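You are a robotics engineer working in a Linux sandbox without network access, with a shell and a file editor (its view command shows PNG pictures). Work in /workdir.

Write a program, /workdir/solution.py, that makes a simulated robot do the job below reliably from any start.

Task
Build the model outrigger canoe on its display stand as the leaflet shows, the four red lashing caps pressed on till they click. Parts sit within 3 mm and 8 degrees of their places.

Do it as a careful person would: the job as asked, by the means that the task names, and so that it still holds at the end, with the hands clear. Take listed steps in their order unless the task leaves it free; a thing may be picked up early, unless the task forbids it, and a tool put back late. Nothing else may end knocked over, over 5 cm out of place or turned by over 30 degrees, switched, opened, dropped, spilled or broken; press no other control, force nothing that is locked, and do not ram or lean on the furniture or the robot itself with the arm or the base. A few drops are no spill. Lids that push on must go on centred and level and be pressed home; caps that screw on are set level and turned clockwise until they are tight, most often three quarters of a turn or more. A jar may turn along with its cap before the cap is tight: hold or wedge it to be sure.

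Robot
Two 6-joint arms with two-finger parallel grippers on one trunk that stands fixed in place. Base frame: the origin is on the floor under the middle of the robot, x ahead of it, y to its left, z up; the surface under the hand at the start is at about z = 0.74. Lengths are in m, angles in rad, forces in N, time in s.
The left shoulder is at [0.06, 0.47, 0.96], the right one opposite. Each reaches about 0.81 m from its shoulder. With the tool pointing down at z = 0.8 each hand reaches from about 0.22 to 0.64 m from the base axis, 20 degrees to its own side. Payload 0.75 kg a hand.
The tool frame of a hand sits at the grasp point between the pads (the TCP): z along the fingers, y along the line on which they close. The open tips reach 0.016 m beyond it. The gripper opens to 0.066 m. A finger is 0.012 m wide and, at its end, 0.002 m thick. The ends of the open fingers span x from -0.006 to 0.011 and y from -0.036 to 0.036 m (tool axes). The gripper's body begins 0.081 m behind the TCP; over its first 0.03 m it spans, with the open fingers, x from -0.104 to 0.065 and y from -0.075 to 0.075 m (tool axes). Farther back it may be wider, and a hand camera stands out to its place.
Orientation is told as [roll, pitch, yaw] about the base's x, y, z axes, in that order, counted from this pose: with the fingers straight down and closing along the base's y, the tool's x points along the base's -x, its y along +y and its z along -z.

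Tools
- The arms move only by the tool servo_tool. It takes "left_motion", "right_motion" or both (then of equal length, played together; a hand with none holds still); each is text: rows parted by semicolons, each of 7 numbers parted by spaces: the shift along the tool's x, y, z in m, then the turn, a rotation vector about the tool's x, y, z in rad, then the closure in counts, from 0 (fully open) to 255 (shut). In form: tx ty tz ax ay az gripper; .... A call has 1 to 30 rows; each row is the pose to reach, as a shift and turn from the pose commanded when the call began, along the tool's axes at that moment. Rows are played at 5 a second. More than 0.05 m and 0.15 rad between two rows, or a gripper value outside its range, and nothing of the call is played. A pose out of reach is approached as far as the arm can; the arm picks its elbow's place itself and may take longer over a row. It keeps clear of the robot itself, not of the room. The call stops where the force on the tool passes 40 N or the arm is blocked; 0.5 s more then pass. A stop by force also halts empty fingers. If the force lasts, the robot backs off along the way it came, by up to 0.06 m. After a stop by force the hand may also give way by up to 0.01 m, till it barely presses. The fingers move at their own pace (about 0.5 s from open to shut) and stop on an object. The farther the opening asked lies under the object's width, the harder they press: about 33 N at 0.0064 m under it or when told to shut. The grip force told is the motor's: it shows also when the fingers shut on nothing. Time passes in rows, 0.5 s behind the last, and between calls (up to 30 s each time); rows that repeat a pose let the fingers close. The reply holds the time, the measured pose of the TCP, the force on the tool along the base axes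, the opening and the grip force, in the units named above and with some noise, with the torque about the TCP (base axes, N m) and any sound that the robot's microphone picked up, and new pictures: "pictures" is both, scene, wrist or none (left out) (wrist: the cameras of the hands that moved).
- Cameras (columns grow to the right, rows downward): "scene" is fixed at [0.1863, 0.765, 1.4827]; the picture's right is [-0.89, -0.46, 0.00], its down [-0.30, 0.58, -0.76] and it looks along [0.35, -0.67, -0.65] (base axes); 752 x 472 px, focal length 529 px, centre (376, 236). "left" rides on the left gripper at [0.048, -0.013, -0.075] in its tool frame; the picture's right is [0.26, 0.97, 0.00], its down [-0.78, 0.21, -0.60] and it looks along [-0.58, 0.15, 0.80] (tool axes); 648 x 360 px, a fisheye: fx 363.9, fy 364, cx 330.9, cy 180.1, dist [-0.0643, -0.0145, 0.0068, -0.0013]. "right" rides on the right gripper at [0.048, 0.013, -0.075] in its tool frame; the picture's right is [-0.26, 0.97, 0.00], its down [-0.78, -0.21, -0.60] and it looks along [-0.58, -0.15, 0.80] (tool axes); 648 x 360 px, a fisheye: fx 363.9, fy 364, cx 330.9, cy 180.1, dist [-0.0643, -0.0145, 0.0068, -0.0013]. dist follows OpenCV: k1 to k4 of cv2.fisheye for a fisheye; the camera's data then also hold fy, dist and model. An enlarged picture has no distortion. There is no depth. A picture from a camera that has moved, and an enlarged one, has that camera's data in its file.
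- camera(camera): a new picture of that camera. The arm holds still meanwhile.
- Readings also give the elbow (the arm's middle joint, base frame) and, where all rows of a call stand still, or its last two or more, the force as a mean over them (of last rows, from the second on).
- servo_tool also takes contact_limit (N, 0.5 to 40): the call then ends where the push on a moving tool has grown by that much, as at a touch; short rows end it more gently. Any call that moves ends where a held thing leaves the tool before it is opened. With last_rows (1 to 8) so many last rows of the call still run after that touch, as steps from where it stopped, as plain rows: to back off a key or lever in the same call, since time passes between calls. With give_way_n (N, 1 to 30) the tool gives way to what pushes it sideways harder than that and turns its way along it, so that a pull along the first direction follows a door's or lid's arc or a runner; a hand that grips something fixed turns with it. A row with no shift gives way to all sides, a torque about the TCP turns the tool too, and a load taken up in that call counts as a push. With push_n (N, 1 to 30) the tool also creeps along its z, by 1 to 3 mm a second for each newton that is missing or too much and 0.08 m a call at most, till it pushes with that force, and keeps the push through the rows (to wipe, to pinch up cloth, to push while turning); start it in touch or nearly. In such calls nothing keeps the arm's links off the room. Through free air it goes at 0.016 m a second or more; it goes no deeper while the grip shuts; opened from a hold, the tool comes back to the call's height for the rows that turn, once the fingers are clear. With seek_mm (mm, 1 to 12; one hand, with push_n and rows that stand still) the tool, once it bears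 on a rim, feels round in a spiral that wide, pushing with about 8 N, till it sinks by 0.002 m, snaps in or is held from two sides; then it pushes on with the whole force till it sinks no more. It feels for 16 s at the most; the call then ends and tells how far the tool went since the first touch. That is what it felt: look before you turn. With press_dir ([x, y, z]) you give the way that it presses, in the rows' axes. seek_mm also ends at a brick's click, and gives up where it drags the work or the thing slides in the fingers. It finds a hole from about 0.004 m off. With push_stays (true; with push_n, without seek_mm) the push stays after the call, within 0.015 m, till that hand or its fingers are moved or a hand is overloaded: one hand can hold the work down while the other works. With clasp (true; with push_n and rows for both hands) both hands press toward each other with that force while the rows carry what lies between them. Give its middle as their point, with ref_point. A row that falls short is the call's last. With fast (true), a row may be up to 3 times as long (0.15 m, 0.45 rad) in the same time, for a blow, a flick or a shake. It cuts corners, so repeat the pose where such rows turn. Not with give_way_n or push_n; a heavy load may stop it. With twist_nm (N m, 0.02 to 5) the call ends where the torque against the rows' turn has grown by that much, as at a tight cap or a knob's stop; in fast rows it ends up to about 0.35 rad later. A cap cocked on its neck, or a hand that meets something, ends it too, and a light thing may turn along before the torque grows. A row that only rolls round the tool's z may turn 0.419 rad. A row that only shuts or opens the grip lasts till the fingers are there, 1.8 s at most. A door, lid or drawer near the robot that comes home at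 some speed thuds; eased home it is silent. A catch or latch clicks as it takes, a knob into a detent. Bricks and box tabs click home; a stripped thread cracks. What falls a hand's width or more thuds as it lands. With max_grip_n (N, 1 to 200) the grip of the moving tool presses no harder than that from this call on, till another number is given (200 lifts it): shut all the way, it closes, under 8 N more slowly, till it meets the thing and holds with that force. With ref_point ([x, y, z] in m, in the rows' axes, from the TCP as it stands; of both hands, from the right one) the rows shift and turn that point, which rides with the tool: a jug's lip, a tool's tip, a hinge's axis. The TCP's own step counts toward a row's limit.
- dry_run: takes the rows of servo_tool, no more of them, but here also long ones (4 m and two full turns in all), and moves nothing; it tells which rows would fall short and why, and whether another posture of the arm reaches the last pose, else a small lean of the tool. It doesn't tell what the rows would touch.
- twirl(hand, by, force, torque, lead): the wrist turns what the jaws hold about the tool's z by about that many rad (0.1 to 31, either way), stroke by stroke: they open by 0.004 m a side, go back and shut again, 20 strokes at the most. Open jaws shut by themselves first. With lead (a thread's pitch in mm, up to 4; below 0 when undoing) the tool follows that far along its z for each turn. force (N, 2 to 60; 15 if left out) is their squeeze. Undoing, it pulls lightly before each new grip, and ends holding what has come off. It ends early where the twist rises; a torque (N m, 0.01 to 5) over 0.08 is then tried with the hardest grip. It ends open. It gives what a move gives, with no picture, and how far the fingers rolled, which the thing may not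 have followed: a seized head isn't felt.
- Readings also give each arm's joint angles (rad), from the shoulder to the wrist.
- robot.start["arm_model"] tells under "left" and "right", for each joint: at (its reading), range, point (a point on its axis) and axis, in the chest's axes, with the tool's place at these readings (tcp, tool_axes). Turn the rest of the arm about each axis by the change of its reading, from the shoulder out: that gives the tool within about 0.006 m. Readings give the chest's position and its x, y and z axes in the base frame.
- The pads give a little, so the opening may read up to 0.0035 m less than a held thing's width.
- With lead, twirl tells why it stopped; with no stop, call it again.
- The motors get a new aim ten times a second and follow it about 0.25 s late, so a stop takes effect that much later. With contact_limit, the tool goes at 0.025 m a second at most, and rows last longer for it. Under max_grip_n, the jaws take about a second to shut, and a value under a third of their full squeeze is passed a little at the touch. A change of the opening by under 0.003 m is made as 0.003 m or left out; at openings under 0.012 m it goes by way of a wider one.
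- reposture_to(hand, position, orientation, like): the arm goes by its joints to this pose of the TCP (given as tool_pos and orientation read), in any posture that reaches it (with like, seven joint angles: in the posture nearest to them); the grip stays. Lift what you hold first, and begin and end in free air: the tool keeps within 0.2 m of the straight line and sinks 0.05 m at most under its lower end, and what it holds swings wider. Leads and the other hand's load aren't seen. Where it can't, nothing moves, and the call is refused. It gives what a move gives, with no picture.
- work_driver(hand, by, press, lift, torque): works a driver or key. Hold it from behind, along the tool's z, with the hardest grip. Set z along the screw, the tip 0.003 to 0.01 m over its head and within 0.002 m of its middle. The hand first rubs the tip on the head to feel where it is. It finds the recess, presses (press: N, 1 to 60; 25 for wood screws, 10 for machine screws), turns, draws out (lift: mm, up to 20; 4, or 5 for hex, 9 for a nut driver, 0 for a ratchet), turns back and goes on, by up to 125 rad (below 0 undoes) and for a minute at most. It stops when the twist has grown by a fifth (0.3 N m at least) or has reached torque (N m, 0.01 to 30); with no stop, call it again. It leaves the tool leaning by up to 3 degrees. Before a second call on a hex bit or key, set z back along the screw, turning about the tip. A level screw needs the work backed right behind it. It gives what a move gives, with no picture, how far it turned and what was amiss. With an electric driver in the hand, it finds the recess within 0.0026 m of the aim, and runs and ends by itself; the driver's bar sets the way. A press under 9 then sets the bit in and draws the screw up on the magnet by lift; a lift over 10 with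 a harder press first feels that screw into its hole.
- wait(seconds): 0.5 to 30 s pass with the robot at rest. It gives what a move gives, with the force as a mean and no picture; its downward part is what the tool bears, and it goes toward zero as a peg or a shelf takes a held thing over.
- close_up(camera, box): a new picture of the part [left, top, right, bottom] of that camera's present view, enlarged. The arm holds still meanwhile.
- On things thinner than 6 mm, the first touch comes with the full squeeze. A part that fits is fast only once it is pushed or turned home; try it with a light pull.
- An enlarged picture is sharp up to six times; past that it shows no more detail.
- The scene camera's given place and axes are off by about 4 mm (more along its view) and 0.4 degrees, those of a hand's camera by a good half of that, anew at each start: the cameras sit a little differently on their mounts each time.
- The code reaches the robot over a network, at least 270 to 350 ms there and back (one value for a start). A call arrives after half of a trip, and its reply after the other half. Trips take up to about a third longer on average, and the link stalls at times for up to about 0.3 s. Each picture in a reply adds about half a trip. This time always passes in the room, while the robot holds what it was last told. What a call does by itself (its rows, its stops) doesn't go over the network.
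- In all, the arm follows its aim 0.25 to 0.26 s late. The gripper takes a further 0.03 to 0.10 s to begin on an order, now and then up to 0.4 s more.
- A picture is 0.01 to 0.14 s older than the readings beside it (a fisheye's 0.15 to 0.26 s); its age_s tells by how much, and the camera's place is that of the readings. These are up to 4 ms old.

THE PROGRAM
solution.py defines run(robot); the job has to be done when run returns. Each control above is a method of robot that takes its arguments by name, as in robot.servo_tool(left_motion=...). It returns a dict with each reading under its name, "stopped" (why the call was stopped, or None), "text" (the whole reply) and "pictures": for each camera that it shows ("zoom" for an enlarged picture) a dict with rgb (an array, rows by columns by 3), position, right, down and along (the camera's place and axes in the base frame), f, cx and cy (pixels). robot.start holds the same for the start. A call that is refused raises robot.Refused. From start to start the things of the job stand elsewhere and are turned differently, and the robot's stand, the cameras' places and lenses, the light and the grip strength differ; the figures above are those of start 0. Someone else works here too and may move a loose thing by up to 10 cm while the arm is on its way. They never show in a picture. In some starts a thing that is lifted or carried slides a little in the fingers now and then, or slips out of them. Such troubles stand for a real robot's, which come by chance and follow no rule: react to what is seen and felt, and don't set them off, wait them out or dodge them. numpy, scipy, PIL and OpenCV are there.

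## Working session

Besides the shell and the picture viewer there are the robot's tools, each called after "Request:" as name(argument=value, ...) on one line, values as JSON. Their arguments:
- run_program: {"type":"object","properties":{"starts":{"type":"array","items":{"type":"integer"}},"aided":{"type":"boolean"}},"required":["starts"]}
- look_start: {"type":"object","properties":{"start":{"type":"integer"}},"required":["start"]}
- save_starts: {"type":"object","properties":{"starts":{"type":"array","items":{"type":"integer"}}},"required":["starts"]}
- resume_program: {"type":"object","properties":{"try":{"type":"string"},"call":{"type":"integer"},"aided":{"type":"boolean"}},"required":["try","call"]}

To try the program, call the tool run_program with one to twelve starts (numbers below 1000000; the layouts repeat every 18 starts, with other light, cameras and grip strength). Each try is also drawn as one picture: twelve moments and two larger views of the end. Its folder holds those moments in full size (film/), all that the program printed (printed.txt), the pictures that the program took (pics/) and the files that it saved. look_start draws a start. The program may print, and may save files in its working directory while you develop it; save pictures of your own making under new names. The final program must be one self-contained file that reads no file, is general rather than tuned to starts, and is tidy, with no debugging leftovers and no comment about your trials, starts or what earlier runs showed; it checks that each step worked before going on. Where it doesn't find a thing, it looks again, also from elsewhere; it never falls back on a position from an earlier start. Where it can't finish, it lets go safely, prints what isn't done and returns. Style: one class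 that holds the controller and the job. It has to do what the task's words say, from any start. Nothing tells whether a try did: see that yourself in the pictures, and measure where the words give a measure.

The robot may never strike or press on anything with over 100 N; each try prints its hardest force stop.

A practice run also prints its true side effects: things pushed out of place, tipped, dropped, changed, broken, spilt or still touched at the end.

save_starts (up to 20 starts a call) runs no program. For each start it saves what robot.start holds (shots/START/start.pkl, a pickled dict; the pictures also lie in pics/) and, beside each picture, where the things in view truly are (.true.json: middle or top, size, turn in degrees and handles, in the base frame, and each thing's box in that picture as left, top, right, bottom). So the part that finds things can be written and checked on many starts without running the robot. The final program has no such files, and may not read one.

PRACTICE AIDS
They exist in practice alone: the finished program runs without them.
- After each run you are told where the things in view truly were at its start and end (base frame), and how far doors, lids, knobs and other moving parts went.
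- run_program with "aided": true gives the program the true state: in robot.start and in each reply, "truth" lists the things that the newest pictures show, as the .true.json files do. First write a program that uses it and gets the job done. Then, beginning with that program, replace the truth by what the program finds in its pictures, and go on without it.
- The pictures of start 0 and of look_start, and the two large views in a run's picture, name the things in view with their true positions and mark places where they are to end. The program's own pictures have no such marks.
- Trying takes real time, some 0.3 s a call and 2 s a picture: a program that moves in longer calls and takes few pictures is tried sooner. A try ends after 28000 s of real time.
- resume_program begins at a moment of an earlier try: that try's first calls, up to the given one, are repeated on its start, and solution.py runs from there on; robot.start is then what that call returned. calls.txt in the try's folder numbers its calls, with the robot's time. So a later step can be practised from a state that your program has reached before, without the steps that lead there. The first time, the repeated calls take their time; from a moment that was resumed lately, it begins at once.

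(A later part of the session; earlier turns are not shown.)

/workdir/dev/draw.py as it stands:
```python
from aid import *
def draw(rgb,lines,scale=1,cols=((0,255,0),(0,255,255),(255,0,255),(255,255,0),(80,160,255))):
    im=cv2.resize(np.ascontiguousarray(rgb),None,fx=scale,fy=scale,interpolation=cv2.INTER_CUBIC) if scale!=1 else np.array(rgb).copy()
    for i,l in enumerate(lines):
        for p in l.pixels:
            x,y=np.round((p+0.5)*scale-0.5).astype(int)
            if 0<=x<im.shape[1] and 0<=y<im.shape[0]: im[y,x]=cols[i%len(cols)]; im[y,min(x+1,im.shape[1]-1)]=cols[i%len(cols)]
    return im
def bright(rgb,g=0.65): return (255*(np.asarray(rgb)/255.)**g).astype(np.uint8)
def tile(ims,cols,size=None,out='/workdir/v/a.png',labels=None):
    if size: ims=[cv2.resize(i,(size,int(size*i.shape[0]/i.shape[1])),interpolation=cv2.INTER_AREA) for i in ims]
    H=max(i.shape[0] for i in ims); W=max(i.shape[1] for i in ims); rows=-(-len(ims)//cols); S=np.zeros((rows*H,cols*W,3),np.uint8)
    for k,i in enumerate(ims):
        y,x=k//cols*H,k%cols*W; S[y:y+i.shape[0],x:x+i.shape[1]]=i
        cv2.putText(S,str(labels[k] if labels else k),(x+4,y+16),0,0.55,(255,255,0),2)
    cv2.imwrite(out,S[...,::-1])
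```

```bash
cd /workdir/runs; for d in 038*; do echo "== $d"; grep -E "SETBACK|Traceback|ROUTE" $d/log.txt | cut -c1-130 | head -24; tail -1 $d/log.txt | cut -c1-80; done; cat ../src/body.py; cat ../dev/ins.py
```

```text
== 038_start39
[90 153s] SETBACK the left hand was stopped: stopped in row 5 (left hand): the held thing left the tool; the commanded pose is now
[1086 1900s] SETBACK the paddle does not sit right
[1146 2014s] SETBACK the large_sail is not where it was
[1240 2143s] SETBACK the large_sail did not go in
[1287 2227s] SETBACK the left hand was stopped: stopped in row 7 (left hand): the force on the tool passed its limit at 40 N (the 
[1302 2254s] SETBACK the fingers did not close on the small_sail
[1396 2492s] SETBACK the small_sail has left its place
[1499 2766s] SETBACK found no small_sail
[1601 3016s] SETBACK found no small_sail
[1706 3278s] SETBACK found no small_sail
[1806 3515s] SETBACK found no small_sail
[1806 3515s] Traceback (most recent call last):

== 038_start42
[934 1678s] SETBACK the paddle did not go in
[934 1678s] ROUTE [ 1.012  1.167  0.419  0.241  1.422 -0.501] [-0.003  0.819  1.261  0.759  0.871  0.095] [np.float64(-0.001928595
[935 1686s] ROUTE [ 1.013  1.161  0.433  0.243  1.415 -0.502] [-0.003  0.819  1.261  0.759  0.871  0.095] [np.float64(-0.002187903
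[935 1686s] SETBACK no free way for the left hand
[935 1686s] ROUTE [ 1.013  1.161  0.433  0.243  1.415 -0.502] [0.004 0.791 1.319 0.777 0.848 0.071] [np.float64(-0.002187903443476
[935 1686s] ROUTE [ 1.013  1.161  0.433  0.243  1.415 -0.502] [0.004 0.791 1.319 0.777 0.848 0.071] [np.float64(-0.002187903443476
[935 1686s] SETBACK no free way for the left hand
[935 1686s] ROUTE [ 1.013  1.161  0.433  0.243  1.415 -0.502] [0.457 0.818 1.264 0.685 0.655 0.432] [np.float64(-0.002187903443476
[935 1686s] ROUTE [ 1.013  1.161  0.433  0.243  1.415 -0.502] [0.457 0.818 1.264 0.685 0.655 0.432] [np.float64(-0.002187903443476
[935 1686s] SETBACK no free way for the left hand
[935 1686s] ROUTE [ 1.013  1.161  0.433  0.243  1.415 -0.502] [0.407 0.661 1.576 0.842 0.522 0.27 ] [np.float64(-0.002187903443476
[935 1686s] ROUTE [ 1.013  1.161  0.433  0.243  1.415 -0.502] [0.407 0.661 1.576 0.842 0.522 0.27 ] [np.float64(-0.002187903443476
[935 1686s] SETBACK no free way for the left hand
[935 1686s] ROUTE [ 1.013  1.161  0.433  0.243  1.415 -0.502] [-0.006  0.841  1.218  0.748  0.986 -0.016] [np.float64(-0.002187903
[935 1686s] ROUTE [ 1.013  1.161  0.433  0.243  1.415 -0.502] [-0.006  0.841  1.218  0.748  0.986 -0.016] [np.float64(-0.002187903
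[935 1686s] SETBACK no free way for the left hand
[935 1686s] ROUTE [ 1.013  1.161  0.433  0.243  1.415 -0.502] [0.441 0.702 1.495 0.786 0.544 0.34 ] [np.float64(-0.002187903443476
[935 1686s] ROUTE [ 1.013  1.161  0.433  0.243  1.415 -0.502] [0.441 0.702 1.495 0.786 0.544 0.34 ] [np.float64(-0.002187903443476
[935 1686s] SETBACK no free way for the left hand
[935 1686s] Traceback (most recent call last):
Traceback (most recent call last):
[935 1686s] ROUTE [ 1.013  1.161  0.433  0.243  1.415 -0.502] [-0.052  0.772  1.357  0.788  0.799  0.099] [np.float64(-0.002187903
[935 1686s] ROUTE [ 1.013  1.161  0.433  0.243  1.415 -0.502] [-0.052  0.772  1.357  0.788  0.799  0.099] [np.float64(-0.002187903
[935 1686s] ROUTE [ 1.013  1.161  0.433  0.243  1.415 -0.502] [0.542 0.796 1.308 0.616 0.544 0.618] [np.float64(-0.002187903443476
   !! 936 servo_tool {'stopped in row 2 (left hand)': "the force on the tool cha
== 038_start43
[246 468s] SETBACK the hull does not sit right
[266 507s] SETBACK the cap is not where it was
[757 1391s] SETBACK the tiki does not sit right
[1153 2125s] SETBACK the small_sail has left its place
[1257 2382s] SETBACK found no small_sail
[1355 2618s] SETBACK found no small_sail
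[1455 2870s] SETBACK found no small_sail
[1555 3120s] SETBACK found no small_sail
[1654 3355s] SETBACK found no small_sail
[1753 3596s] SETBACK found no small_sail
[1753 3596s] Traceback (most recent call last):

== 038_start44
[705 1318s] SETBACK the fingers did not close on the large_sail
[713 1332s] SETBACK the large_sail is not where it was
[782 1483s] SETBACK the fingers did not close on the prow
[793 1509s] SETBACK no way to take the large_sail
[793 1509s] SETBACK no way to take the large_sail
[793 1509s] SETBACK no way to take the large_sail
[793 1509s] SETBACK no way to take the large_sail
[793 1509s] SETBACK no way to take the large_sail
[793 1509s] SETBACK no way to take the large_sail
[793 1509s] Traceback (most recent call last):

== 038_start45
[426 773s] SETBACK the fingers did not close on the boom
[598 1072s] SETBACK the cap did not go in
[697 1219s] SETBACK the cap did not go in
[886 1578s] SETBACK the right hand slid off its cap
[1389 2497s] SETBACK the small_sail did not go in
[1436 2551s] SETBACK the small_sail did not go in
[1461 2574s] SETBACK the small_sail did not go in
[1504 2615s] SETBACK the small_sail did not go in
[1537 2646s] SETBACK the small_sail did not go in
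[1578 2687s] SETBACK the small_sail did not go in
[1619 2725s] SETBACK the small_sail did not go in
[1619 2725s] Traceback (most recent call last):
[1630 2750s]   sighted small_sail [0.689]
== 038_start49
[182 360s] SETBACK the stand is not where it was dragged
[200 392s] SETBACK the stand is not where it was dragged
[412 768s] ROUTE [ 1.479  0.747  0.915 -0.817  1.527  1.277] [ 0.235 -0.58   2.073  0.058  1.654  0.225] [np.float64(-0.0050533177
[714 1322s] SETBACK the tiki does not sit right
[908 1660s] SETBACK the stern does not sit right
[1165 2096s] SETBACK no way to take the float
[1169 2100s] SETBACK no way to take the float
[1173 2104s] SETBACK no way to take the float
[1177 2108s] SETBACK no way to take the float
[1181 2113s] SETBACK no way to take the float
[1185 2117s] SETBACK no way to take the float
[1189 2123s] SETBACK no way to take the float
[1189 2123s] Traceback (most recent call last):

== 038_start50
[301 521s] SETBACK the seat did not go in
[988 1709s] SETBACK no way to take the hull
[992 1714s] SETBACK no way to take the hull
[996 1719s] SETBACK no way to take the hull
[1000 1723s] SETBACK no way to take the hull
[1004 1727s] SETBACK no way to take the hull
[1008 1731s] SETBACK no way to take the hull
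[1012 1735s] SETBACK no way to take the hull
[1012 1735s] Traceback (most recent call last):

== 038_start53
[193 329s] SETBACK the seat is not where it was
[643 1056s] SETBACK the left hand slid off its cap
[676 1112s] SETBACK the left hand slid off its cap
[710 1172s] SETBACK the left hand slid off its cap
[744 1231s] SETBACK the left hand slid off its cap
[828 1372s] SETBACK the platform did not go in
[891 1468s] SETBACK the platform did not go in
[1033 1691s] SETBACK the fingers did not close on the tiki
[1051 1725s] SETBACK the fingers did not close on the tiki
[1073 1768s] SETBACK the fingers did not close on the tiki
[1090 1802s] SETBACK the fingers did not close on the tiki
[1112 1840s] SETBACK the fingers did not close on the tiki
[1159 1932s] SETBACK the fingers did not close on the tiki
[1183 1989s] SETBACK the fingers did not close on the tiki
[1183 1989s] Traceback (most recent call last):

from sight import *

# ------------------------------------------------------------------ the gripper

FINGERS = {side: finger_shape(side) for side in (-1, 1)}
PAD = np.array([3.5, 0, 11]) * MM
WIDEST = 0.066
CLOSURES = ([0, 0.0099, 0.019, 0.035, 0.05, WIDEST], [255, 220, 180, 120, 60, 0])
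STIFFNESS = np.array([43, 265, 227, 10.4, 37, 10.4])
WOBBLE = np.array([1.5, 2, 2, 3, 3, 3]) * 1e-3
# Friction leaves each joint this far from its aim (rad), after turning backward and forward.
LAG = np.array([[3.8, 52, 11.5, 2.6, 4.7, 4.5], [-3.1, 2.5, -1, -3.6, -5.2, -3.2]]) * 1e-3
# A joint that moves at all ends up about this far from where it should.
JITTER = np.array([1.3, 2.5, 2.5, 2.2, 2.8, 2.5]) * 1e-3


def gripper_body(hand):
    """The rail, wrist, motor and camera."""
    y = -13 * SIDE[hand]
    return [box(-23, 23, -79, 79, -109, -74), box(-37, 32, -34, 34, -225, -100), box(-110, -37, -26, 26, -149, -97), box(23, 69, y - 15, y + 15, -99, -72)]


JAWS = [*[loft([oblong(-2, 9, 0, s * 2, 16), oblong(-32, 32, s * 5, s * 28, -62)]) for s in (-1, 1)],
        *[box(-32, 32, s * 5, s * 28, -80, -62) for s in (-1, 1)]]
BODY = {hand: shape(*gripper_body(hand)) for hand in HANDS}
GRIPPER = {hand: shape(*JAWS, *gripper_body(hand)) for hand in HANDS}
GRIPPER_SIDES = np.array([-1, 1, -1, 1, 0, 0, 0, 0])
GRIPPER_SLACK = np.array([0, 0, 2, 2, 4, 4, 4, 3]) * MM
LIMBS = {1: shape(box(-30, 85, -55, 55, -30, 325)), 2: shape(box(-28, 28, -42, 42, -25, 300))}


def gripper_gap(hand, points, opening):
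    """The least gap between the gripper and points in the tool's frame."""
    near = points[(np.abs(points - [-0.02, 0, -0.1]) < [0.125, 0.115, 0.155]).all(1)]
    if not len(near):
        return 0.03
    planes = GRIPPER[hand].planes[:, :6]
    reach = planes[..., 3] - planes[..., 1] * GRIPPER_SIDES[:, None] * opening / 2 - GRIPPER_SLACK[:, None]
    return (planes[..., :3].reshape(-1, 3) @ near.T + reach.reshape(-1, 1)).reshape(-1, 6, len(near)).max(1).min()


def gripper_points(hand, opening, step=1):
    """Points on the gripper's surface, in the tool's frame."""
    return np.concatenate([BODY[hand].skin[::6 * step**2], *[form.skin[::step] + Y * side * opening / 2 for side, form in FINGERS.items()]])


def tip_height(T, opening):
    """How high the lowest corner of the fingertips is."""
    x, y, z, height = np.moveaxis(T[..., 2, :], -1, 0)
    return height + z * 0.016 + np.minimum(x * -0.002, x * 0.009) - np.abs(y) * (opening / 2 + 0.002)


def headroom(T, corners):
    """How far points that ride on T (one pose or many) are from the table, and from the bench and the feet of the arms."""
    x, z = (T[..., i, :3] @ corners.T + T[..., i, 3:] for i in (0, 2))
    return np.minimum(z - TABLE, np.minimum(np.maximum(x - 0.18, z - 0.835), np.maximum(x - 0.13, z - 1.02))).min(-1)


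def spread_for(width):
    """The opening with which the fingers go around something of this width."""
    return np.minimum(WIDEST, width + 13 * MM)


def raised(T, width):
    """A grasp's pose, moved up a little where the fingertips would touch the table."""
    return shifted(T, np.clip(TABLE + 1.5 * MM - tip_height(T, spread_for(width)), 0, 5 * MM)[..., None] * Z)


def skewed(T, width, askew):
    """A grasp's pose turned about the vertical, and the width it has to span: the fingers turn the part as they close."""
    R, pad = rotation(Z * askew), T[..., :3, :3] @ PAD + T[..., :3, 3]
    return shifted(frame(R) @ T, pad - pad @ R.T), width / math.cos(askew) + 0.022 * abs(math.tan(askew))
"""python ins.py run kinds : the insertions in short"""
import sys,glob,re
for d in sorted(glob.glob('/workdir/runs/%s*'%sys.argv[1])):
    kind=None; out=[]; last=None; state=0
    for l in open(d+'/log.txt'):
        w=l.split()
        if '-----' in l: kind=w[-1]
        if kind not in sys.argv[2].split(','): continue
        nums=[re.sub(r'\s+',' ',x).strip() for x in re.findall(r'\[([^\]]*)\]',l)]
        def f(s,n=6): return ' '.join('%.1f'%float(x) for x in s.split()[:n]).replace('-0.0','0').replace('.0','')
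        if 'trimmed' in l: out.append('\n%s %s %s: t%s %s'%(d[-3:],nums[0].split()[0],kind[:5],w[3],f(nums[1],2))); state=1
        elif ' down ' in l: out.append('| '+f(nums[1],3))
        elif 'wiggle' in l: out.append('w '+f(nums[1],3))
        elif 'insp' in l and state: out.append('=> [%s] [%s] %s'%(' '.join(nums[1].split()),' '.join(nums[2].split()),f(nums[3]))); state=(state+1)%3
        elif 'REGAIN' in l and state: out.append('RG')
        elif 'SETBACK' in l and 'found no' not in l and 'no way' not in l and 'no free' not in l: out.append('!!'+' '.join(w[-4:]))
    print(' '.join(out))
```

```bash
cd /workdir/runs; sed -n '/^\[66[0-9] /,/^\[79[0-3] /p' 038_start44/log.txt | grep -v -E "known|try " | cut -c1-170 | head -50; cd ../dev; export OMP_NUM_THREADS=1; python devkit.py 038_start44 "(690,782)" 6 260
```

```text
[660 1215s] grip tiki left 19.5 21.6
[666 1232s]   insp [0.75 0.84] [0.61 0.76] rel [-1.3  1.4 25.6  0.2 -0.4 -0.9]
[670 1236s]   insp [0.76 0.83] [0.65 0.7 ] rel [-0.4  0.  14.  -0.4  0.3 -0.3]
[672 1241s]   trimmed 2 [-0.7  0.1  0.  -0.2 -0.4  0.2] 3.3
[673 1242s]   down 6.5 [-0.9 -0.5  4.1 -0.7  0.7 -0.2] [2.7, -2.6, 5.7]
[674 1244s]   down 2.5 [ 0.2 -0.8  2.7 -0.1  0.  -0. ] [19.9, -20.3, -1.9]
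[675 1245s]   down -1.5 [ 0.3 -0.1 -0.6  0.2 -0.  -0.1] [5.0, -4.7, 9.1]
[677 1245s]   insp [0.74 0.85] [0.7  0.75] rel [ 0.5  0.4  0.5 -0.  -0.2 -0.8]
[681 1251s]   insp [0.8  0.87] [0.71 0.77] rel [ 1.2  0.3  0.7 -0.5  0.6 -1.1]
[684 1264s]   face left [ 0.982 -0.189 -0.   ] 66 0 32
[684 1264s] ----- 14 drum
[684 1264s] park small_sail
[684 1264s] park large_sail
[684 1264s] plan 2.78 left [  0.   0. 125.] [ 0.407  0.    -0.914] handover
[687 1282s]   sighted large_sail [0.693]
[689 1284s]   sighted large_sail [0.74  0.826 0.778]
[692 1290s] grip large_sail left 7.7 8.1
[697 1305s]   sighted large_sail [0.51]
[699 1308s]   sighted large_sail [0.445 0.788 0.824]
[703 1314s] grip large_sail right 0.0 10.3
[705 1318s] SETBACK the fingers did not close on the large_sail
[707 1323s]   sighted large_sail [0.593]
   !! 710 servo_tool {'heard': 'thud'}
[712 1332s]   sighted large_sail [0.11]
[713 1332s]   REGAIN large_sail [0.154] [ -5.74   -0.859  -1.067  61.496  16.191 -19.811]
[713 1332s] SETBACK the large_sail is not where it was
[713 1332s] park small_sail
[713 1332s] plan 2.66 left [  0.   0. 102.] [ 0.588  0.    -0.809] handover
[715 1340s]   sighted small_sail [0.445]
[716 1340s]   REGAIN small_sail [0.502] [  0.126   1.809   0.044 -47.102   7.065  -4.301]
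[718 1344s]   sighted small_sail [0.489 0.839 0.78 ]
[721 1349s] grip small_sail left 7.7 7.9
[727 1373s]   sighted small_sail [0.797]
[729 1376s]   sighted small_sail [0.781 0.73  0.824]
[732 1381s] grip small_sail right 9.6 10.1
[737 1395s] plan 0.05 right [ 0.  0. 37.] [ 0.     0.951 -0.309] None
[740 1406s]   sighted small_sail [0.753]
[745 1414s]   sighted small_sail [0.789]
[745 1414s] plan 0.70 left [ 0.  0. 19.] [ 0.588  0.    -0.809] None
[747 1421s]   sighted drum [0.802]
[749 1424s]   sighted drum [0.78  0.798 0.761]
[752 1429s] grip drum left 22.3 24.4
[757 1438s]   insp [0.76 0.82] [0.76 0.79] rel [-3.1 -3.4 26.6  0.1  0.3 -0.3]
[761 1443s]   insp [0.75 0.86] [0.75 0.81] rel [-0.1  0.2 13.6  0.3  0.2 -0.3]
[762 1446s]   trimmed 1 [-0.4  0.7  0.  -0.2 -0.1 -0.1] 4.2
[763 1447s]   down 6.5 [-0.9 -0.5  6.1 -0.2  0.4  0. ] [3.1, -3.0, 4.8]
[764 1449s]   down 2.5 [-2.1 -2.1  0.8 -0.4  0.4 -0.2] [2.4, -1.5, 5.9]
[766 1449s]   insp [0.78 0.71] [0.75 0.65] rel [-2.1 -0.7  0.5 -0.3  0.2 -0.1]
[770 1454s]   insp [0.8  0.79] [0.75 0.76] rel [-0.3 -0.6  0.6  0.2 -0.  -0.9]
[770 1454s] ----- 15 prow
```

View /workdir/v/a.png

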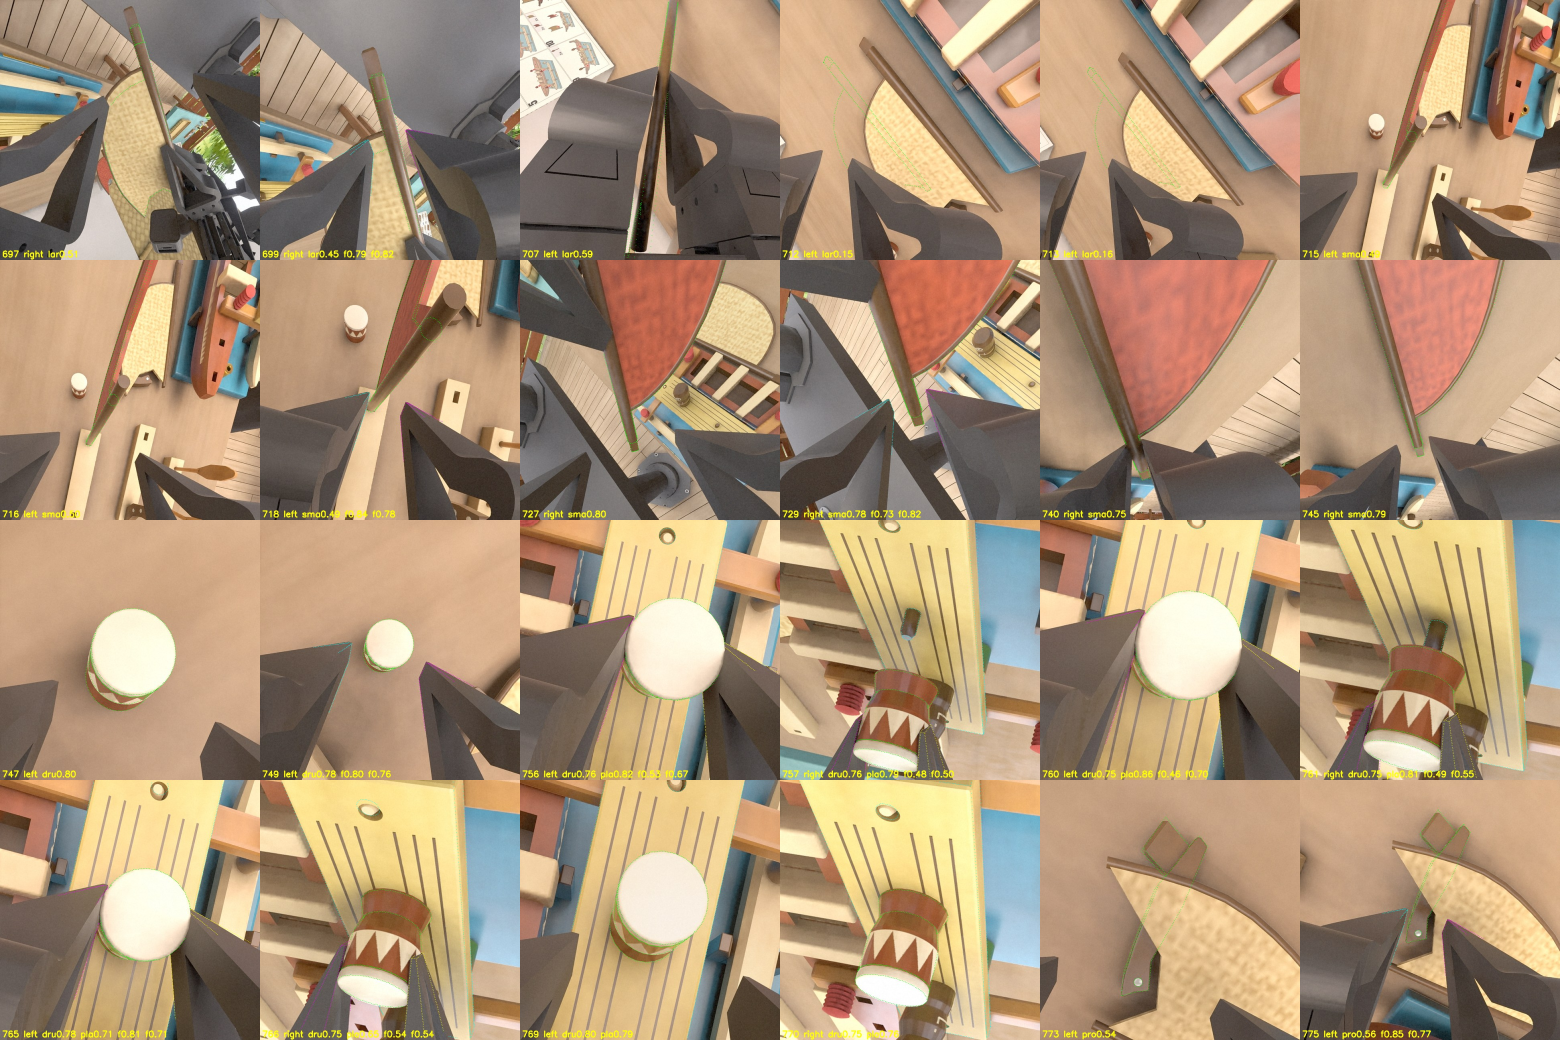

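```bash
cd /workdir/runs; cat ../dev/t20.py | head -50; grep -c park 038*/log.txt; grep -h "park" 038*/log.txt | awk '{print $4}' | sort | uniq -c; awk '/----- 19/,/----- 20/' 038_start39/log.txt | grep -v -E "known|try |confirm|weak" | cut -c1-150 | head -60
```

```text
"""offline: the whole job with perfect sight and no physics"""
import os; os.chdir('/tmp')
from mock import *
from top import *
from job import *
import traceback
STOP=os.environ.get('STOP')
class Dry(Job):
    verbose=False
    def note(b,*a):
        if not isinstance(a[0],str): return
        if b.verbose: print(*a)
        elif a[0] in('SETBACK','park','ROUTE') or str(a[0]).startswith('plan') and a[-1]: b.out.append(' '.join(map(str,a if not str(a[0]).startswith('plan') else (b.now,a[0][5:],a[-1]))))
        if a[0]=='-----': b.now=a[2]
    def snap(b,n): b.last=[(t.kind,b.pose(t)) for t in b.things if t.found] if n in('step2','step0') else b.last
    def look(b,camera,things,*a,**k): return np.full(len(things),0.8)
    def face(b,*a): return True
    def present(b,step,hand):
        if step.kind==STOP: raise KeyboardInterrupt
        super().present(step,hand)
    def search(b,*a,**k): pass
    def lean_on(b,h,q,f): b.clicks+=f==12
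    def grip(b,hand,o,**k):
        super().grip(hand,o,**k)
    def pick(b,th,hand,g,a=0): b.robot.width[hand]=g.width; a and b.out.append("askew %s %.1f"%(th.kind,a)); super().pick(th,hand,g,a)
    def open_and_leave(b,hand): b.robot.width[hand]=0; super().open_and_leave(hand)
    def lag(b,arm,q,way): return 0*q
    def survey(b):
        L=found(b.k); b.searched=np.zeros(len(CELLS))
        for t in b.things:
            n=t.kind; i=next((i for i,(m,W) in enumerate(L) if m==n),None)
            if i is not None: b.put(t,None,L.pop(i)[1])
        b.table=(b.cloud()[:,0].min(),0.68,-0.55,0.55); b.front=max(b.table[0]+0.06,0.385)
        for t in b.things:
            if not t.found and t.kind in('cap','seat'):
                s,c=b.free_spots(t,b.cloud()); ok=(s[:,1,3]<-0.22)&(s[:,2,2]>0.99); b.put(t,None,s[ok][0])
        for h in HANDS: b.slide(h,frame(DOWN,REST*[1,SIDE[h],1]))
class M(Mock):
    def servo_tool(s,**kw):
        r=super().servo_tool(**kw)
        for h in HANDS: r[h+'_grip_width']=s.r[h+'_grip_width']=max(s.r[h+'_grip_width'],s.width[h])
        return r
ims=[]
for k in map(int,sys.argv[1].split(',')):
    m=M(k); m.width=dict.fromkeys(HANDS,0); b=Dry(m); b.k=k%18; b.random=np.random.default_rng(k//18); b.out=[]; b.verbose=len(sys.argv)>2; t0=time.time()
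    try: b.build()
    except (Setback,KeyboardInterrupt) as e: pass
    except Exception: traceback.print_exc()
    W=b.pose(b.the('stand')); print(k,'%.0fs'%(time.time()-t0),'sim %.0f'%m.r['t'],(W[:2,3]*1e3).round(),round(np.degrees(heading(W))),'undone',sum(not s.done for s in b.steps),'|'.join(dict.fromkeys(b.out)).replace('handover','H').replace('relay','R'),flush=True); pickle.dump((b.last,[(t.kind,b.pose(t)) for t in b.things if t.found]),open('/tmp/dry%d.pkl'%k,'wb'))
038_start39/log.txt:4
038_start42/log.txt:2
038_start43/log.txt:2
038_start44/log.txt:11
038_start45/log.txt:4
038_start49/log.txt:2
038_start50/log.txt:1
038_start53/log.txt:1
      1 489,
      5 boom
      3 cap
      9 large_sail
      4 seat
      1 self.access(other)[0]),
      4 small_sail
[1133 1979s] ----- 19 large_sail
[1133 1979s] plan 3.67 right [ 0.  0. 37.] [ 0.     0.951 -0.309] handover
[1135 1987s]   sighted large_sail [0.778]
[1137 1989s]   sighted large_sail [0.747 0.762 0.824]
[1139 1993s] grip large_sail right 9.2 10.3
[1145 2014s]   sighted large_sail [0.451]
[1146 2014s]   REGAIN large_sail [0.497] [ -0.686   0.198  -0.217 -76.482  14.284  15.589]
[1146 2014s] SETBACK the large_sail is not where it was
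[1146 2014s] plan 3.56 right [ 0.  0. 37.] [ 0.     0.995 -0.105] handover
[1149 2021s]   sighted large_sail [0.547]
[1151 2024s]   sighted large_sail [0.577 0.798 0.724]
[1156 2030s] grip large_sail left 7.0 8.1
[1160 2040s] plan 1.39 left [  0.   0. 125.] [ 0.407  0.    -0.914] None
[1164 2051s]   insp [0.56 0.79] [0.16 0.76] rel [ 0.8 -2.8 28.2 -0.4 -1.8  1.6]
[1166 2051s]   REGAIN large_sail [0.53  0.418] [-2.543 -0.461 -3.086 21.813 53.319 23.275]
[1168 2051s]   insp [0.49 0.79] [0.33 0.75] rel [-5.3 -4.6 31.8 -1.   1.2 -0.2]
[1172 2058s]   insp [0.53 0.71] [0.45 0.74] rel [ 1.6 -0.7 30.7  0.1 -1.2  1.2]
[1174 2058s]   REGAIN large_sail [0.65  0.435] [ 0.911 -0.734 -1.339  3.619 14.874  6.711]
[1176 2058s]   insp [0.49 0.78] [0.27 0.74] rel [-2.7 -1.4 32.1  0.  -0.3  0.9]
[1180 2068s]   insp [0.54 0.78] [0.58 0.81] rel [-0.  -0.8 30.4 -0.3  1.3  0.5]
[1184 2072s]   insp [0.56 0.78] [0.58 0.77] rel [-0.8  0.6 17.1  0.   0.   0.1]
[1186 2077s]   trimmed 2 [-0.5 -0.6  0.  -0.   0.   0.6] 3.4
[1187 2078s]   down 10.5 [ 0.1 -0.1 13.7 -0.1 -0.2 -0.8] [0.0, -1.0, 6.2]
[1189 2078s]   insp [0.5  0.72] [0.39 0.7 ] rel [-0.1 -0.1 17.  -0.3  0.  -0.1]
[1191 2078s]   REGAIN large_sail [0.777 0.619] [  2.496  -0.086   2.458 -36.11   -5.807 -67.538]
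[1193 2078s]   insp [0.58 0.72] [0.59 0.76] rel [-0.4  0.1 13.5 -0.3 -0.1  4.1]
[1196 2084s]   insp [0.61 0.78] [0.62 0.82] rel [ 0.4 -0.3 27.5 -0.5 -0.   4.7]
[1200 2088s]   insp [0.61 0.72] [0.57 0.76] rel [-1.7 -0.6 16.4 -0.1  0.3  0.3]
[1201 2091s]   trimmed 1 [ 0.6  0.3  0.  -0.2 -0.2  0.2] 4.6
[1202 2092s]   down 10.5 [-0.3 -0.7 12.5 -0.3  0.2 -0.3] [-8.3, 5.0, 3.6]
[1203 2093s]   down 6.5 [ 0.1 -0.6  8.5 -0.2 -0.  -0.1] [3.6, -1.7, 9.1]
[1204 2095s]   down 2.5 [ 1.3 -0.1  7.3 -0.1 -0.2 -0.1] [0.5, -0.7, 10.3]
[1205 2098s]   wiggle 1 [ 3.7  0.1  9.3  0.1 -0.7  0.1] [11.5, -6.4, 1.9]
[1206 2100s]   wiggle 1.8 [ 1.8 -0.1  9.   0.2 -0.4  0.2] [12.3, -7.7, 4.2]
[1207 2103s]   wiggle 2.6 [ 3.3 -0.2 10.   0.2 -0.6  0.1] [10.9, -5.7, 3.2]
[1209 2103s]   insp [0.63 0.64] [0.63 0.62] rel [-1.1  0.2 12.6  0.5  2.1  0.3]
[1212 2106s]   insp [0.58 0.74] [0.62 0.79] rel [-1.4 -1.2 26.8  0.5  1.6  1.3]
[1216 2110s]   insp [0.59 0.73] [0.59 0.73] rel [-1.7 -1.7 16.5 -0.5  0.2  0.3]
[1220 2117s]   trimmed 4 [ 0.3  0.4  0.   0.1 -0.1  0.3] 3.0
[1221 2118s]   down 10.5 [-0.3  0.  12.7  0.1 -0.2 -0.3] [3.7, 0.0, 9.9]
[1222 2120s]   down 6.5 [-0.8 -0.4  8.   0.2 -0.1  0.1] [-0.8, 2.1, 7.1]
[1223 2121s]   down 2.5 [ 2.7  1.   8.   0.5 -0.5  0.2] [-4.3, 3.5, 7.2]
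[1224 2124s]   wiggle 1 [ 3.2  0.9 10.9  0.3 -0.6  0.1] [12.8, -6.1, 2.6]
[1225 2127s]   wiggle 1.8 [ 3.2  0.4 11.5  0.4 -0.7 -0.1] [13.1, -7.6, 3.5]
[1226 2130s]   wiggle 2.6 [ 3.   0.1  9.6  0.2 -0.7  0. ] [13.2, -7.8, 2.6]
[1228 2130s]   insp [0.62 0.57] [0.71 0.32] rel [-2.  -0.1 11.1  0.4  1.8  0.6]
[1231 2133s]   insp [0.59 0.75] [0.64 0.82] rel [-1.9 -1.  28.1  0.3  1.6  0.6]
[1235 2137s]   insp [0.6  0.76] [0.38 0.72] rel [-0.6  0.9 17.5  0.1 -0.  -0.1]
[1237 2137s]   REGAIN large_sail [0.82  0.718] [   1.723    0.122    1.901  -65.165    7.243 -113.923]
[1239 2137s]   insp [0.64 0.74] [0.36 0.79] rel [-1.8  0.4 15.  -0.   0.4  7.8]
[1240 2143s] SETBACK the large_sail did not go in
[1240 2143s] plan 1.55 left [  0.   0. 125.] [ 0.588  0.    -0.809] None
[1244 2147s]   insp [0.67 0.75] [0.61 0.81] rel [-0.6  1.5 34.2 -0.1 -0.8  0.3]
[1248 2151s]   insp [0.53 0.76] [0.61 0.8 ] rel [-0.9  0.2 17.  -0.   0.   0.1]
[1249 2154s]   trimmed 1 [ 0.4 -0.   0.   0.   0.   0.5] 3.3
[1250 2155s]   down 10.5 [-1.1 -0.6 11.2 -0.1  0.1 -0.9] [-2.1, 1.9, 5.5]
[1251 2156s]   down 6.5 [ 0.3 -1.   6.6 -0.2 -0.3  0. ] [5.0, -0.6, 8.6]
[1252 2157s]   down 2.5 [ 1.  -0.8  4.6  0.1 -0.2 -0.3] [2.0, 0.3, 8.2]
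[1253 2158s]   down -1.5 [ 3.5  0.2  4.   0.2 -0.7  0.1] [4.0, -1.5, 12.3]
[1254 2161s]   wiggle 1 [ 3.3  0.1  7.1  0.4 -0.5 -0.3] [12.5, -7.4, 3.1]
```

```bash
cd /workdir/dev; export OMP_NUM_THREADS=1; python devkit.py 038_start39 "[1183,1184,1190,1191,1208,1209,1227,1228,1234,1235,1236,1237]" 4 400; grep -n "def large_sail_shape" -A22 ../src/shapes.py; grep -n "def sail" -A16 ../src/shapes.py
```

```text
106:def large_sail_shape():
107-    spar = [(3, 49.1), (20.8, 51.5), (41.2, 59.2), (58.9, 73.9), (72.1, 97.2), (81.8, 124.9), (87.5, 160.5), (88.5, 206.1), (70.6, 261.6)]
108-    return sail_shape(229.9, [(2, 224.4), (25.0, 206.1), (48.8, 219.3)], spar, "beige")
109-
110-
111-def small_sail_shape():
112-    spar = [(3, 49.0), (15.6, 52.5), (28.8, 59.3), (41.7, 69.4), (53.2, 83.2), (61.8, 102.1), (66.0, 138.1), (62.5, 165.7), (51.7, 200.9)]
113-    return sail_shape(169.9, [(2, 164.5), (18.7, 145.5), (35.3, 158.6)], spar, "red")
114-
115-
116-def rack_shape(length, half, top, apart, hole):
117-    return shape(box(-length, length, -half, half, 0, top, "pale"), *[mark(np.add(hole, [x, 0, top])) for x in (-apart, apart)])
118-
119-
120-def paddle_rack_shape():
121-    return rack_shape(60.3, 15.0, 20.8, 40.3, circle(0, 0, 0, 3.9))
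122-
123-
124-def post_rack_shape():
125-    a, b = 7.0, 3.5
126-    return rack_shape(95.5, 16.0, 18.6, 75.4, oblong(-a, a, -b, b, 0))
127-
128-
98:def sail_shape(top, notch, spar, tone):
99-    foot, thick, thin = 15.2, 5.4, 2.8
100-    cloth = [(3, spar[0][1]), *notch, *spar[:0:-1]]
101-    return shape(loft([oblong(-w, w, -w, w, z) for w, z in ((2.8, 0), (4, 1.5), (4, foot))], "dark"),
102-                 lathe(0, 0, [(thick, foot), (thin, top)], "dark"), tube(spar, 1.6, "dark"),
103-                 slab(cloth, 1 / 2, tone, [[0, 1, 2, 9, 10, 11], [2, 3, 6, 7, 8, 9], [3, 4, 5, 6]]))
104-
105-
106-def large_sail_shape():
107-    spar = [(3, 49.1), (20.8, 51.5), (41.2, 59.2), (58.9, 73.9), (72.1, 97.2), (81.8, 124.9), (87.5, 160.5), (88.5, 206.1), (70.6, 261.6)]
108-    return sail_shape(229.9, [(2, 224.4), (25.0, 206.1), (48.8, 219.3)], spar, "beige")
109-
110-
111-def small_sail_shape():
112-    spar = [(3, 49.0), (15.6, 52.5), (28.8, 59.3), (41.7, 69.4), (53.2, 83.2), (61.8, 102.1), (66.0, 138.1), (62.5, 165.7), (51.7, 200.9)]
113-    return sail_shape(169.9, [(2, 164.5), (18.7, 145.5), (35.3, 158.6)], spar, "red")
114-
--
129:def sail_rack_shape():
130-    a = 4.5
131-    return rack_shape(85.6, 18.2, 18.1, 66.0, oblong(-a, a, -a, a, 0))
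132-
133-
134-def rail_shape():
135-    half, length, cross, top = 4.7, 61.2, 30.4, 4.4
136-    return shape(box(-half, half, -length, length, 0, top, "pale"), *[box(-cross, cross, y - half, y + half, 0, top, "pale") for y in (-length, length)])
137-
138-
139-def finger_shape(side):
140-    rings = [(-1.5, 8.7, 0.0, 1.5, 16), (-22.0, 23.5, 5.5, 20.0, -40), (-31, 31, 7, 27, -62)]
141-    return shape(loft([oblong(x0, x1, side * y0, side * y1, z) for x0, x1, y0, y1, z in rings]), cuts=[(-99, 99, -99, 99, -99, -12)])
```

View /workdir/v/a.png

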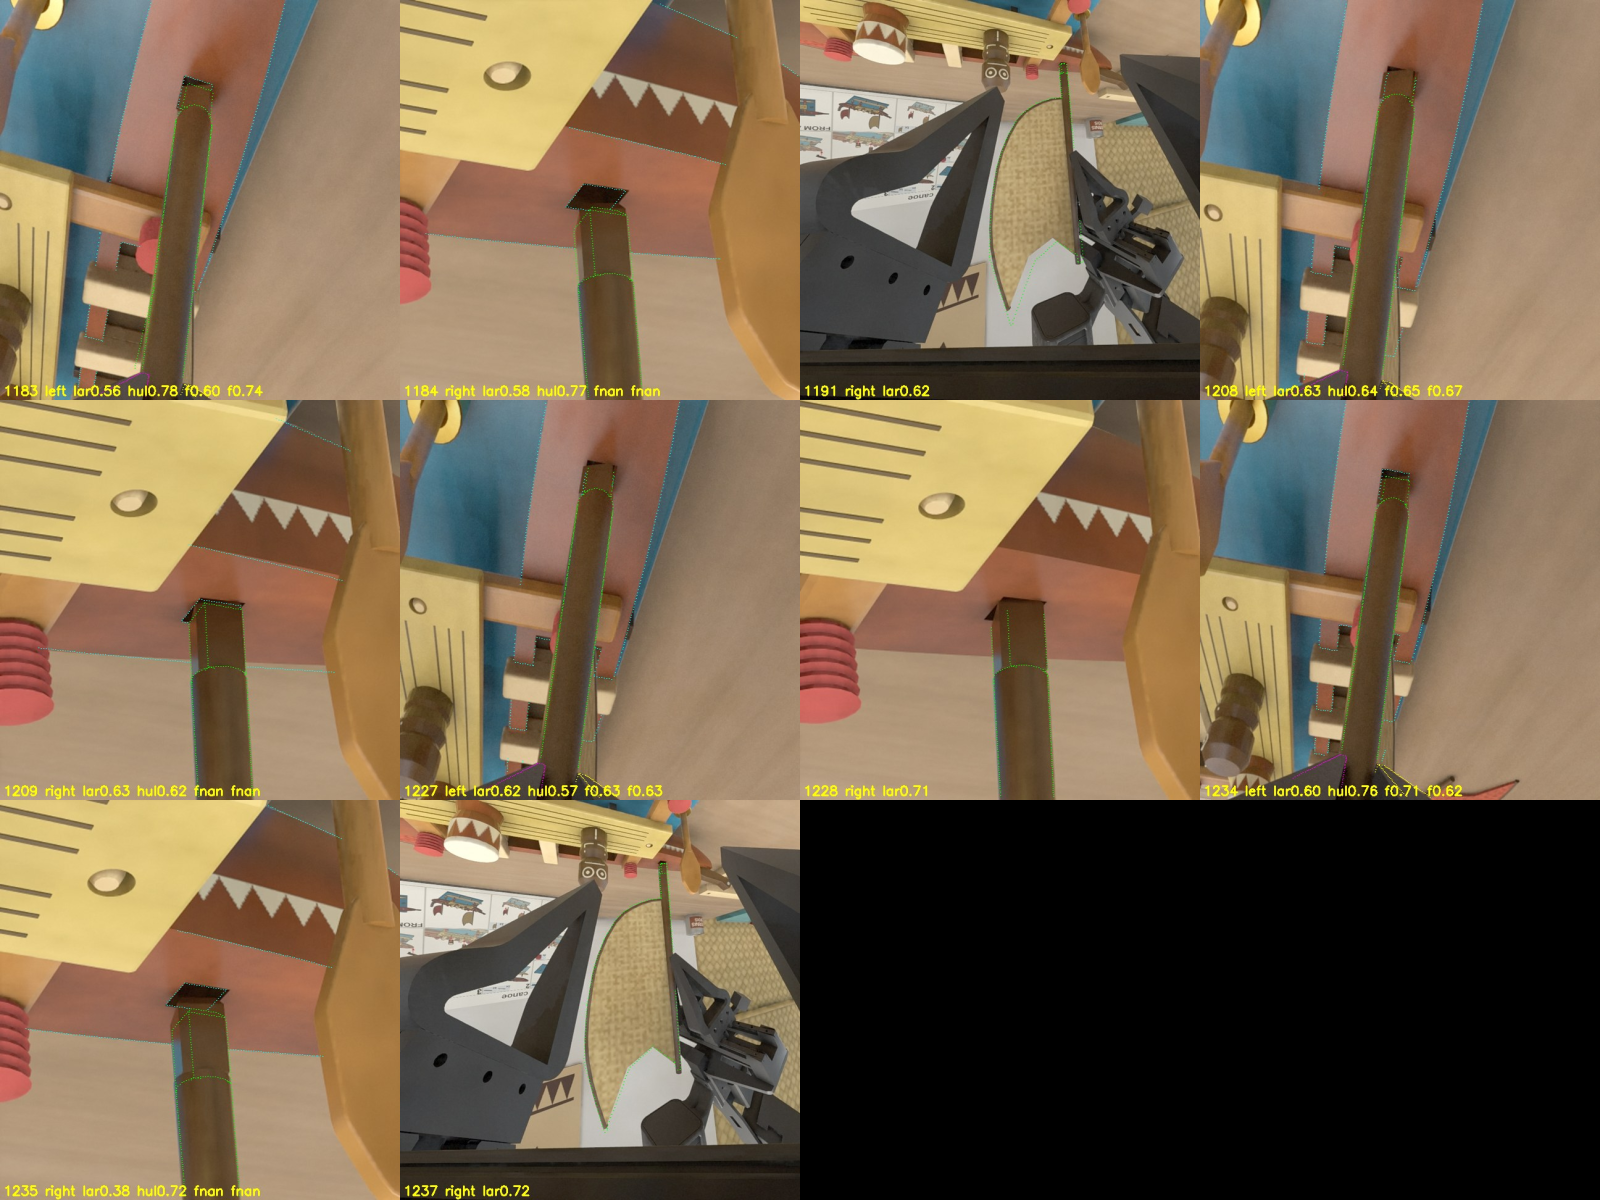

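```bash
cd /workdir/dev; python ins.py 038 paddle,platform | cut -c1-330 | grep -v "^$" | grep -E "^t42|^t39|^t53|^t49" ; export OMP_NUM_THREADS=1; grep -n -A14 "\-\-\-\-\- 12 plat" ../runs/038_start42/log.txt | cut -c1-140 | tail -9
```

```text
t39 754 platf: t2 0.8 -0.1 | 0.5 -0.8 5.1 | 0.3 0.6 3.6 | -0.4 0.2 -0.6 => [0.84 0.63 0.81] [0.73 0.76 0.76] -0.6 0.1 -0.1 0 -0.1 -0.1 => [0.82 0.72 0.76] [0.77 0.73 0.77] -0.6 0.1 0.2 0 0 -0.2 
t39 1021 paddl: t6 1 0.3 | -2 -1.6 16.5 => [0.71 0.68] [0.68 0.74] -1.6 -1.8 16.5 -0.5 -0.2 0 => [0.72 0.76] [0.69 0.71] -4.7 -2.8 28.6 -0.7 0.6 0.4 
t39 1040 paddl: t6 1.7 -4.5 | -1.6 -1.9 11.7 | -1.3 -1.2 9 | -1.7 -1.5 0.3 => [0.67 0.86] [0.44 0.76] -0.1 -0.5 1.1 0.7 -0.8 0.3 RG => [0.65 0.82] [0.65 0.76] 1.1 -0.7 -0.7 0.5 0 0.4 
t39 1072 paddl: t1 -0.3 0.3 | -0.4 -0.7 14.4 | -0.2 -0.5 8.3 | -0.3 -0.6 4.3 | -0.1 -0.3 0.2 => [0.56 0.8] [0.75 0.78] -0.5 0.7 0 0.2 0.5 0.5 => [0.33 0.8] [0.41 0.77] -0.3 0.8 1.9 0 -0.1 0.6 !!does not sit right 
t39 1119 paddl: t6 -0.6 -2.9 | -0.6 -1 14.7 | -0.9 -0.7 9.7 | -0.9 -0.9 4.5 | -1 -0.3 0.9 => [0.71 0.8] [0.74 0.78] 0.4 0.9 2.2 0.4 -1.2 0.6 | 2.5 2.8 10.4 | 1.2 0.9 9.2 | -0.3 0.6 5.3 | -0.5 0.6 1.1 => [0.72 0.81] [0.62 0.79] -0.5 -0.5 -1 -1.4 -1.1 1.4
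t42 642 platf: t2 -0.5 0.6 | 0.7 0 5.3 | -0.8 1 3.9 | -1.1 0.2 3.6 w -1 -0.2 3.5 w -0.7 -0.2 1.5 | -1.3 -0.4 0.2 => [0.84 0.65 0.74] [0.74 0.71 0.7] -0.6 -0.4 0.4 -0.2 0 -0.1 => [0.85 0.73 0.83] [0.78 0.71 0.72] -0.4 -0.2 0.5 -0.2 -0.2 -0.3 
t42 870 paddl: t4 -0.6 -0.1 | -1.8 -0.2 10.9 | -3.2 -0.6 3.3 | -3.7 -1.4 -0.2 => [0.7 0.83] [0.45 0.67] -4.7 -1.4 0.8 -0.4 1.5 0.4 RG => [0.45 0.87] [0.55 0.65] 1.8 -0.3 15.1 0.1 -3 1.8 | 3.9 0.3 14.7 | 7.5 4.3 31.8 
t42 900 paddl: t6 0.9 1 | -4.5 -4.2 9.5 | 0.9 -1.3 8.9 | -2.7 -1.8 -1.4 => [0.76 nan] [0.42 0.69] -3.6 -2.6 -2.6 -0.6 0.9 -0.5 RG => [0.72 nan] [0.56 0.65] -17.1 -3.6 10.2 -1.5 11.9 -1 | -18.5 -2.4 10 | -1.6 -2.3 7.8 | 1.6 -1.8 5.9 | 2.7 -1.3 5.8 w 0.7 -1.6 5.4 w 0.6 -1.1 5 w 0.1 -1.2 4.2 !!did not go in
t49 664 platf: t6 2.1 0.9 | -0.7 1.2 5.8 | -0.4 -0.7 1.2 | 0.1 -0.7 0.4 => [0.82 0.8 0.71] [0.79 0.66 0.59] 0.2 -0.4 0.7 -0.1 0 0.1 => [0.79 0.77 0.76] [0.81 0.66 0.68] 0.2 -0.3 0.7 -0.8 0 0 
t49 943 paddl: t6 1 0.6 | 1.6 0.5 13.7 | 1.1 1.2 5.7 | 1.6 0.2 3 | 0.3 -0.5 0.6 => [0.62 0.76] [0.64 0.49] -0.7 -0.2 0.8 0.4 0.8 -0.3 => [0.69 0.76] [0.46 0.52] -0.7 -0.3 -0.6 -0.1 -0.3 -0.1 
t49 988 paddl: t4 0.7 0.1 | 1.1 -1.1 19.3 => [0.7 0.63] [0.25 0.29] -4.2 0.2 21.2 0.6 3.5 0 RG => [0.66 0.62] [0.51 0.33] 1.4 -0.6 18.4 0.2 0.6 0.6 
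t49 1003 paddl: t1 -0.4 -0.2 | -0.8 1.9 11.1 | -0.2 0.3 6.5 | 0.8 -1.6 4.8 | 0.4 0.4 0.6 => [0.64 0.58] [0.56 0.54] -1 0.7 -0.1 0.3 1.1 0.1 => [0.62 0.63] [0.53 0.61] -0.8 0.6 -0.6 -0.4 0.7 0.1
t53 768 platf: t3 0.5 0.3 | -1.1 0.1 23.1 w -4.5 4.2 49 => [0.83 0.7 0.77] [0.8 0.71 0.75] -4.6 4.5 51.1 1.7 2.2 -0.3 => [0.82 0.74 0.8] [0.78 0.73 0.8] -8.1 5.4 35.4 2.2 3.3 -0.4 
t53 783 platf: t4 -0.1 -0.2 | 0 -0.4 19.1 w -4.6 4.5 42.3 w -4.3 3.9 44.6 => [0.82 0.82 0.78] [0.78 0.68 0.74] -4.3 4.3 45.6 1.6 2 -0.3 => [0.83 0.72 0.78] [0.78 0.71 0.82] -7.7 4.5 34.3 1.9 3.1 -0.3 
t53 802 platf: t6 -0.1 1.4 | 0.9 -1.5 16.1 w -4 3.4 41 w -4.3 3.9 40.7 w -4.8 3.8 41.8 => [0.82 0.76 0.8] [0.8 0.75 0.82] -5.1 4.2 42.5 1.8 2.1 -0.3 => [0.83 0.75 0.8] [0.8 0.72 0.82] -7.7 4.5 32.5 2.2 3.3 -0.3 
t53 818 platf: t3 0.1 -0.4 | -0.3 -0.1 17.4 w -4.6 2.9 41.9 w -4.4 3.6 42.4 w -4.4 3 43 => [0.82 0.73 0.78] [0.78 0.75 0.77] -4.4 3.4 43.5 1.7 1.9 -0.1 => [0.83 0.8 0.8] [0.78 0.7 0.8] -6.8 3.8 30.5 1.9 2.7 -0.2 !!did not go in 
t53 837 platf: t0 0.8 -0.3 | -0.6 -0.1 14.6 w -4.5 3.2 38.7 => [0.81 0.76 0.77] [0.76 0.71 0.76] -5 3.5 40 1.7 2 -0.2 => [0.82 0.78 0.79] [0.77 0.74 0.8] -6.3 3.7 27.5 1.9 2.5 -0.1 
t53 848 platf: t0 -0.2 0.5 | 1.2 -1 8.9 w -5.5 3.6 32 w -5.3 3.1 32.3 => [0.83 0.74 0.78] [0.76 0.7 0.78] -5.1 3.7 34 2 2.1 0 => [0.83 0.76 0.79] [0.77 0.77 0.78] -7.2 3.9 25.4 2.1 2.5 -0.2 
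t53 866 platf: t6 -0.2 -0.7 | 0 -0.8 13.1 w -4.8 3.3 36.6 w -3.8 3.4 37.2 w -5.3 4 38.2 => [0.82 0.73 0.78] [0.75 0.72 0.8] -5.5 4.1 39 1.9 2 0 => [0.83 0.79 0.79] [0.77 0.74 0.78] -7.3 4.6 25.3 1.9 2.5 0.1 
t53 881 platf: t2 -0.2 0 | -0.2 0.3 9.8 w -5 2.2 33 w -5.7 2.9 34 w -5.6 3.3 35.7 => [0.83 0.7 0.77] [0.76 0.79 0.78] -5.3 4.2 37.5 2 2.1 0.2 => [0.83 0.82 0.81] [0.77 0.75 0.79] -6.4 4.7 22.6 2 2.2 0.1 !!did not go in 
t53 919 platf: t6 -1.1 -2 | 0.9 -1.2 9.6 w -4.6 1.9 30.9 => [0.75 0.76 0.79] [0.74 0.77 0.47] -8.7 2.1 31.6 1.8 1.8 0.3 => [0.81 0.82 0.8] [0.75 0.77 0.8] -10.4 2.5 21.6 1.5 1.9 0.2 
t53 942 platf: t6 1.3 0.4 | 1 -1 10.5 w -2.7 1.8 30 w -3.5 1.7 30.9 => [0.81 0.74 0.79] [0.75 0.76 0.8] -2.6 1.6 31.7 1.4 1.6 0.1 => [0.84 0.83 0.79] [0.76 0.75 0.79] -2.2 0.4 21.3 1.3 1.5 0.2 
t53 959 platf: t5 -0.8 -0.3 | 0.7 -0.1 8.2 w -4.4 2.4 29.3 w -3.4 2.3 28.9 w -3.3 2.4 29.4 => [0.83 0.73 0.79] [0.73 0.74 0.79] -2.6 2 29.9 1.2 1.7 -0.3 => [0.85 0.81 0.78] [0.74 0.77 0.78] -2.6 1.5 21.4 1 1.6 -0.6 
t53 979 platf: t6 1.6 0.5 | 1.2 -1.1 6.9 | 0.2 0.4 2.2 | -0.4 0.3 -0.2 => [0.84 0.74 0.81] [0.77 0.75 0.8] -0.6 0.6 0.1 0.1 0 0 => [0.83 0.76 0.81] [0.78 0.75 0.81] -0.6 0.7 0.2 0 0 0
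363-[640 1105s]   insp [0.83 0.75 0.84] [0.79 0.67 0.62] rel [-1.1  0.5 13.4  0.2  0.1  0.1]
364-[642 1110s]   trimmed 2 [-0.5  0.6  0.   0.4 -0.1  0.6] 5.7
365-[643 1111s]   down 5.7 [ 0.7 -0.   5.3 -0.4 -0.5 -0.3] [-5.5, -8.1, 2.8]
366-[644 1112s]   down 1.7 [-0.8  1.   3.9  0.2  0.   0. ] [16.1, 23.2, -2.2]
367-[645 1114s]   down -2.3 [-1.1  0.2  3.6 -0.   0.3  0.1] [1.6, 3.9, 11.7]
368-[646 1116s]   wiggle 1 [-1.  -0.2  3.5  0.1  0.1 -0. ] [15.7, 23.8, -2.8]
369-[647 1119s]   wiggle 1.8 [-0.7 -0.2  1.5 -0.1 -0.1  0.1] [13.6, 20.8, -4.4]
370-[648 1120s]   down -2.4 [-1.3 -0.4  0.2  0.2  0.4  0.2] [4.2, 8.1, 5.7]
371-[650 1120s]   insp [0.84 0.65 0.74] [0.74 0.71 0.7 ] rel [-0.6 -0.4  0.4 -0.2  0.  -0.1]grep: warning: stray \ before -
grep: warning: stray \ before -
grep: warning: stray \ before -
grep: warning: stray \ before -
```

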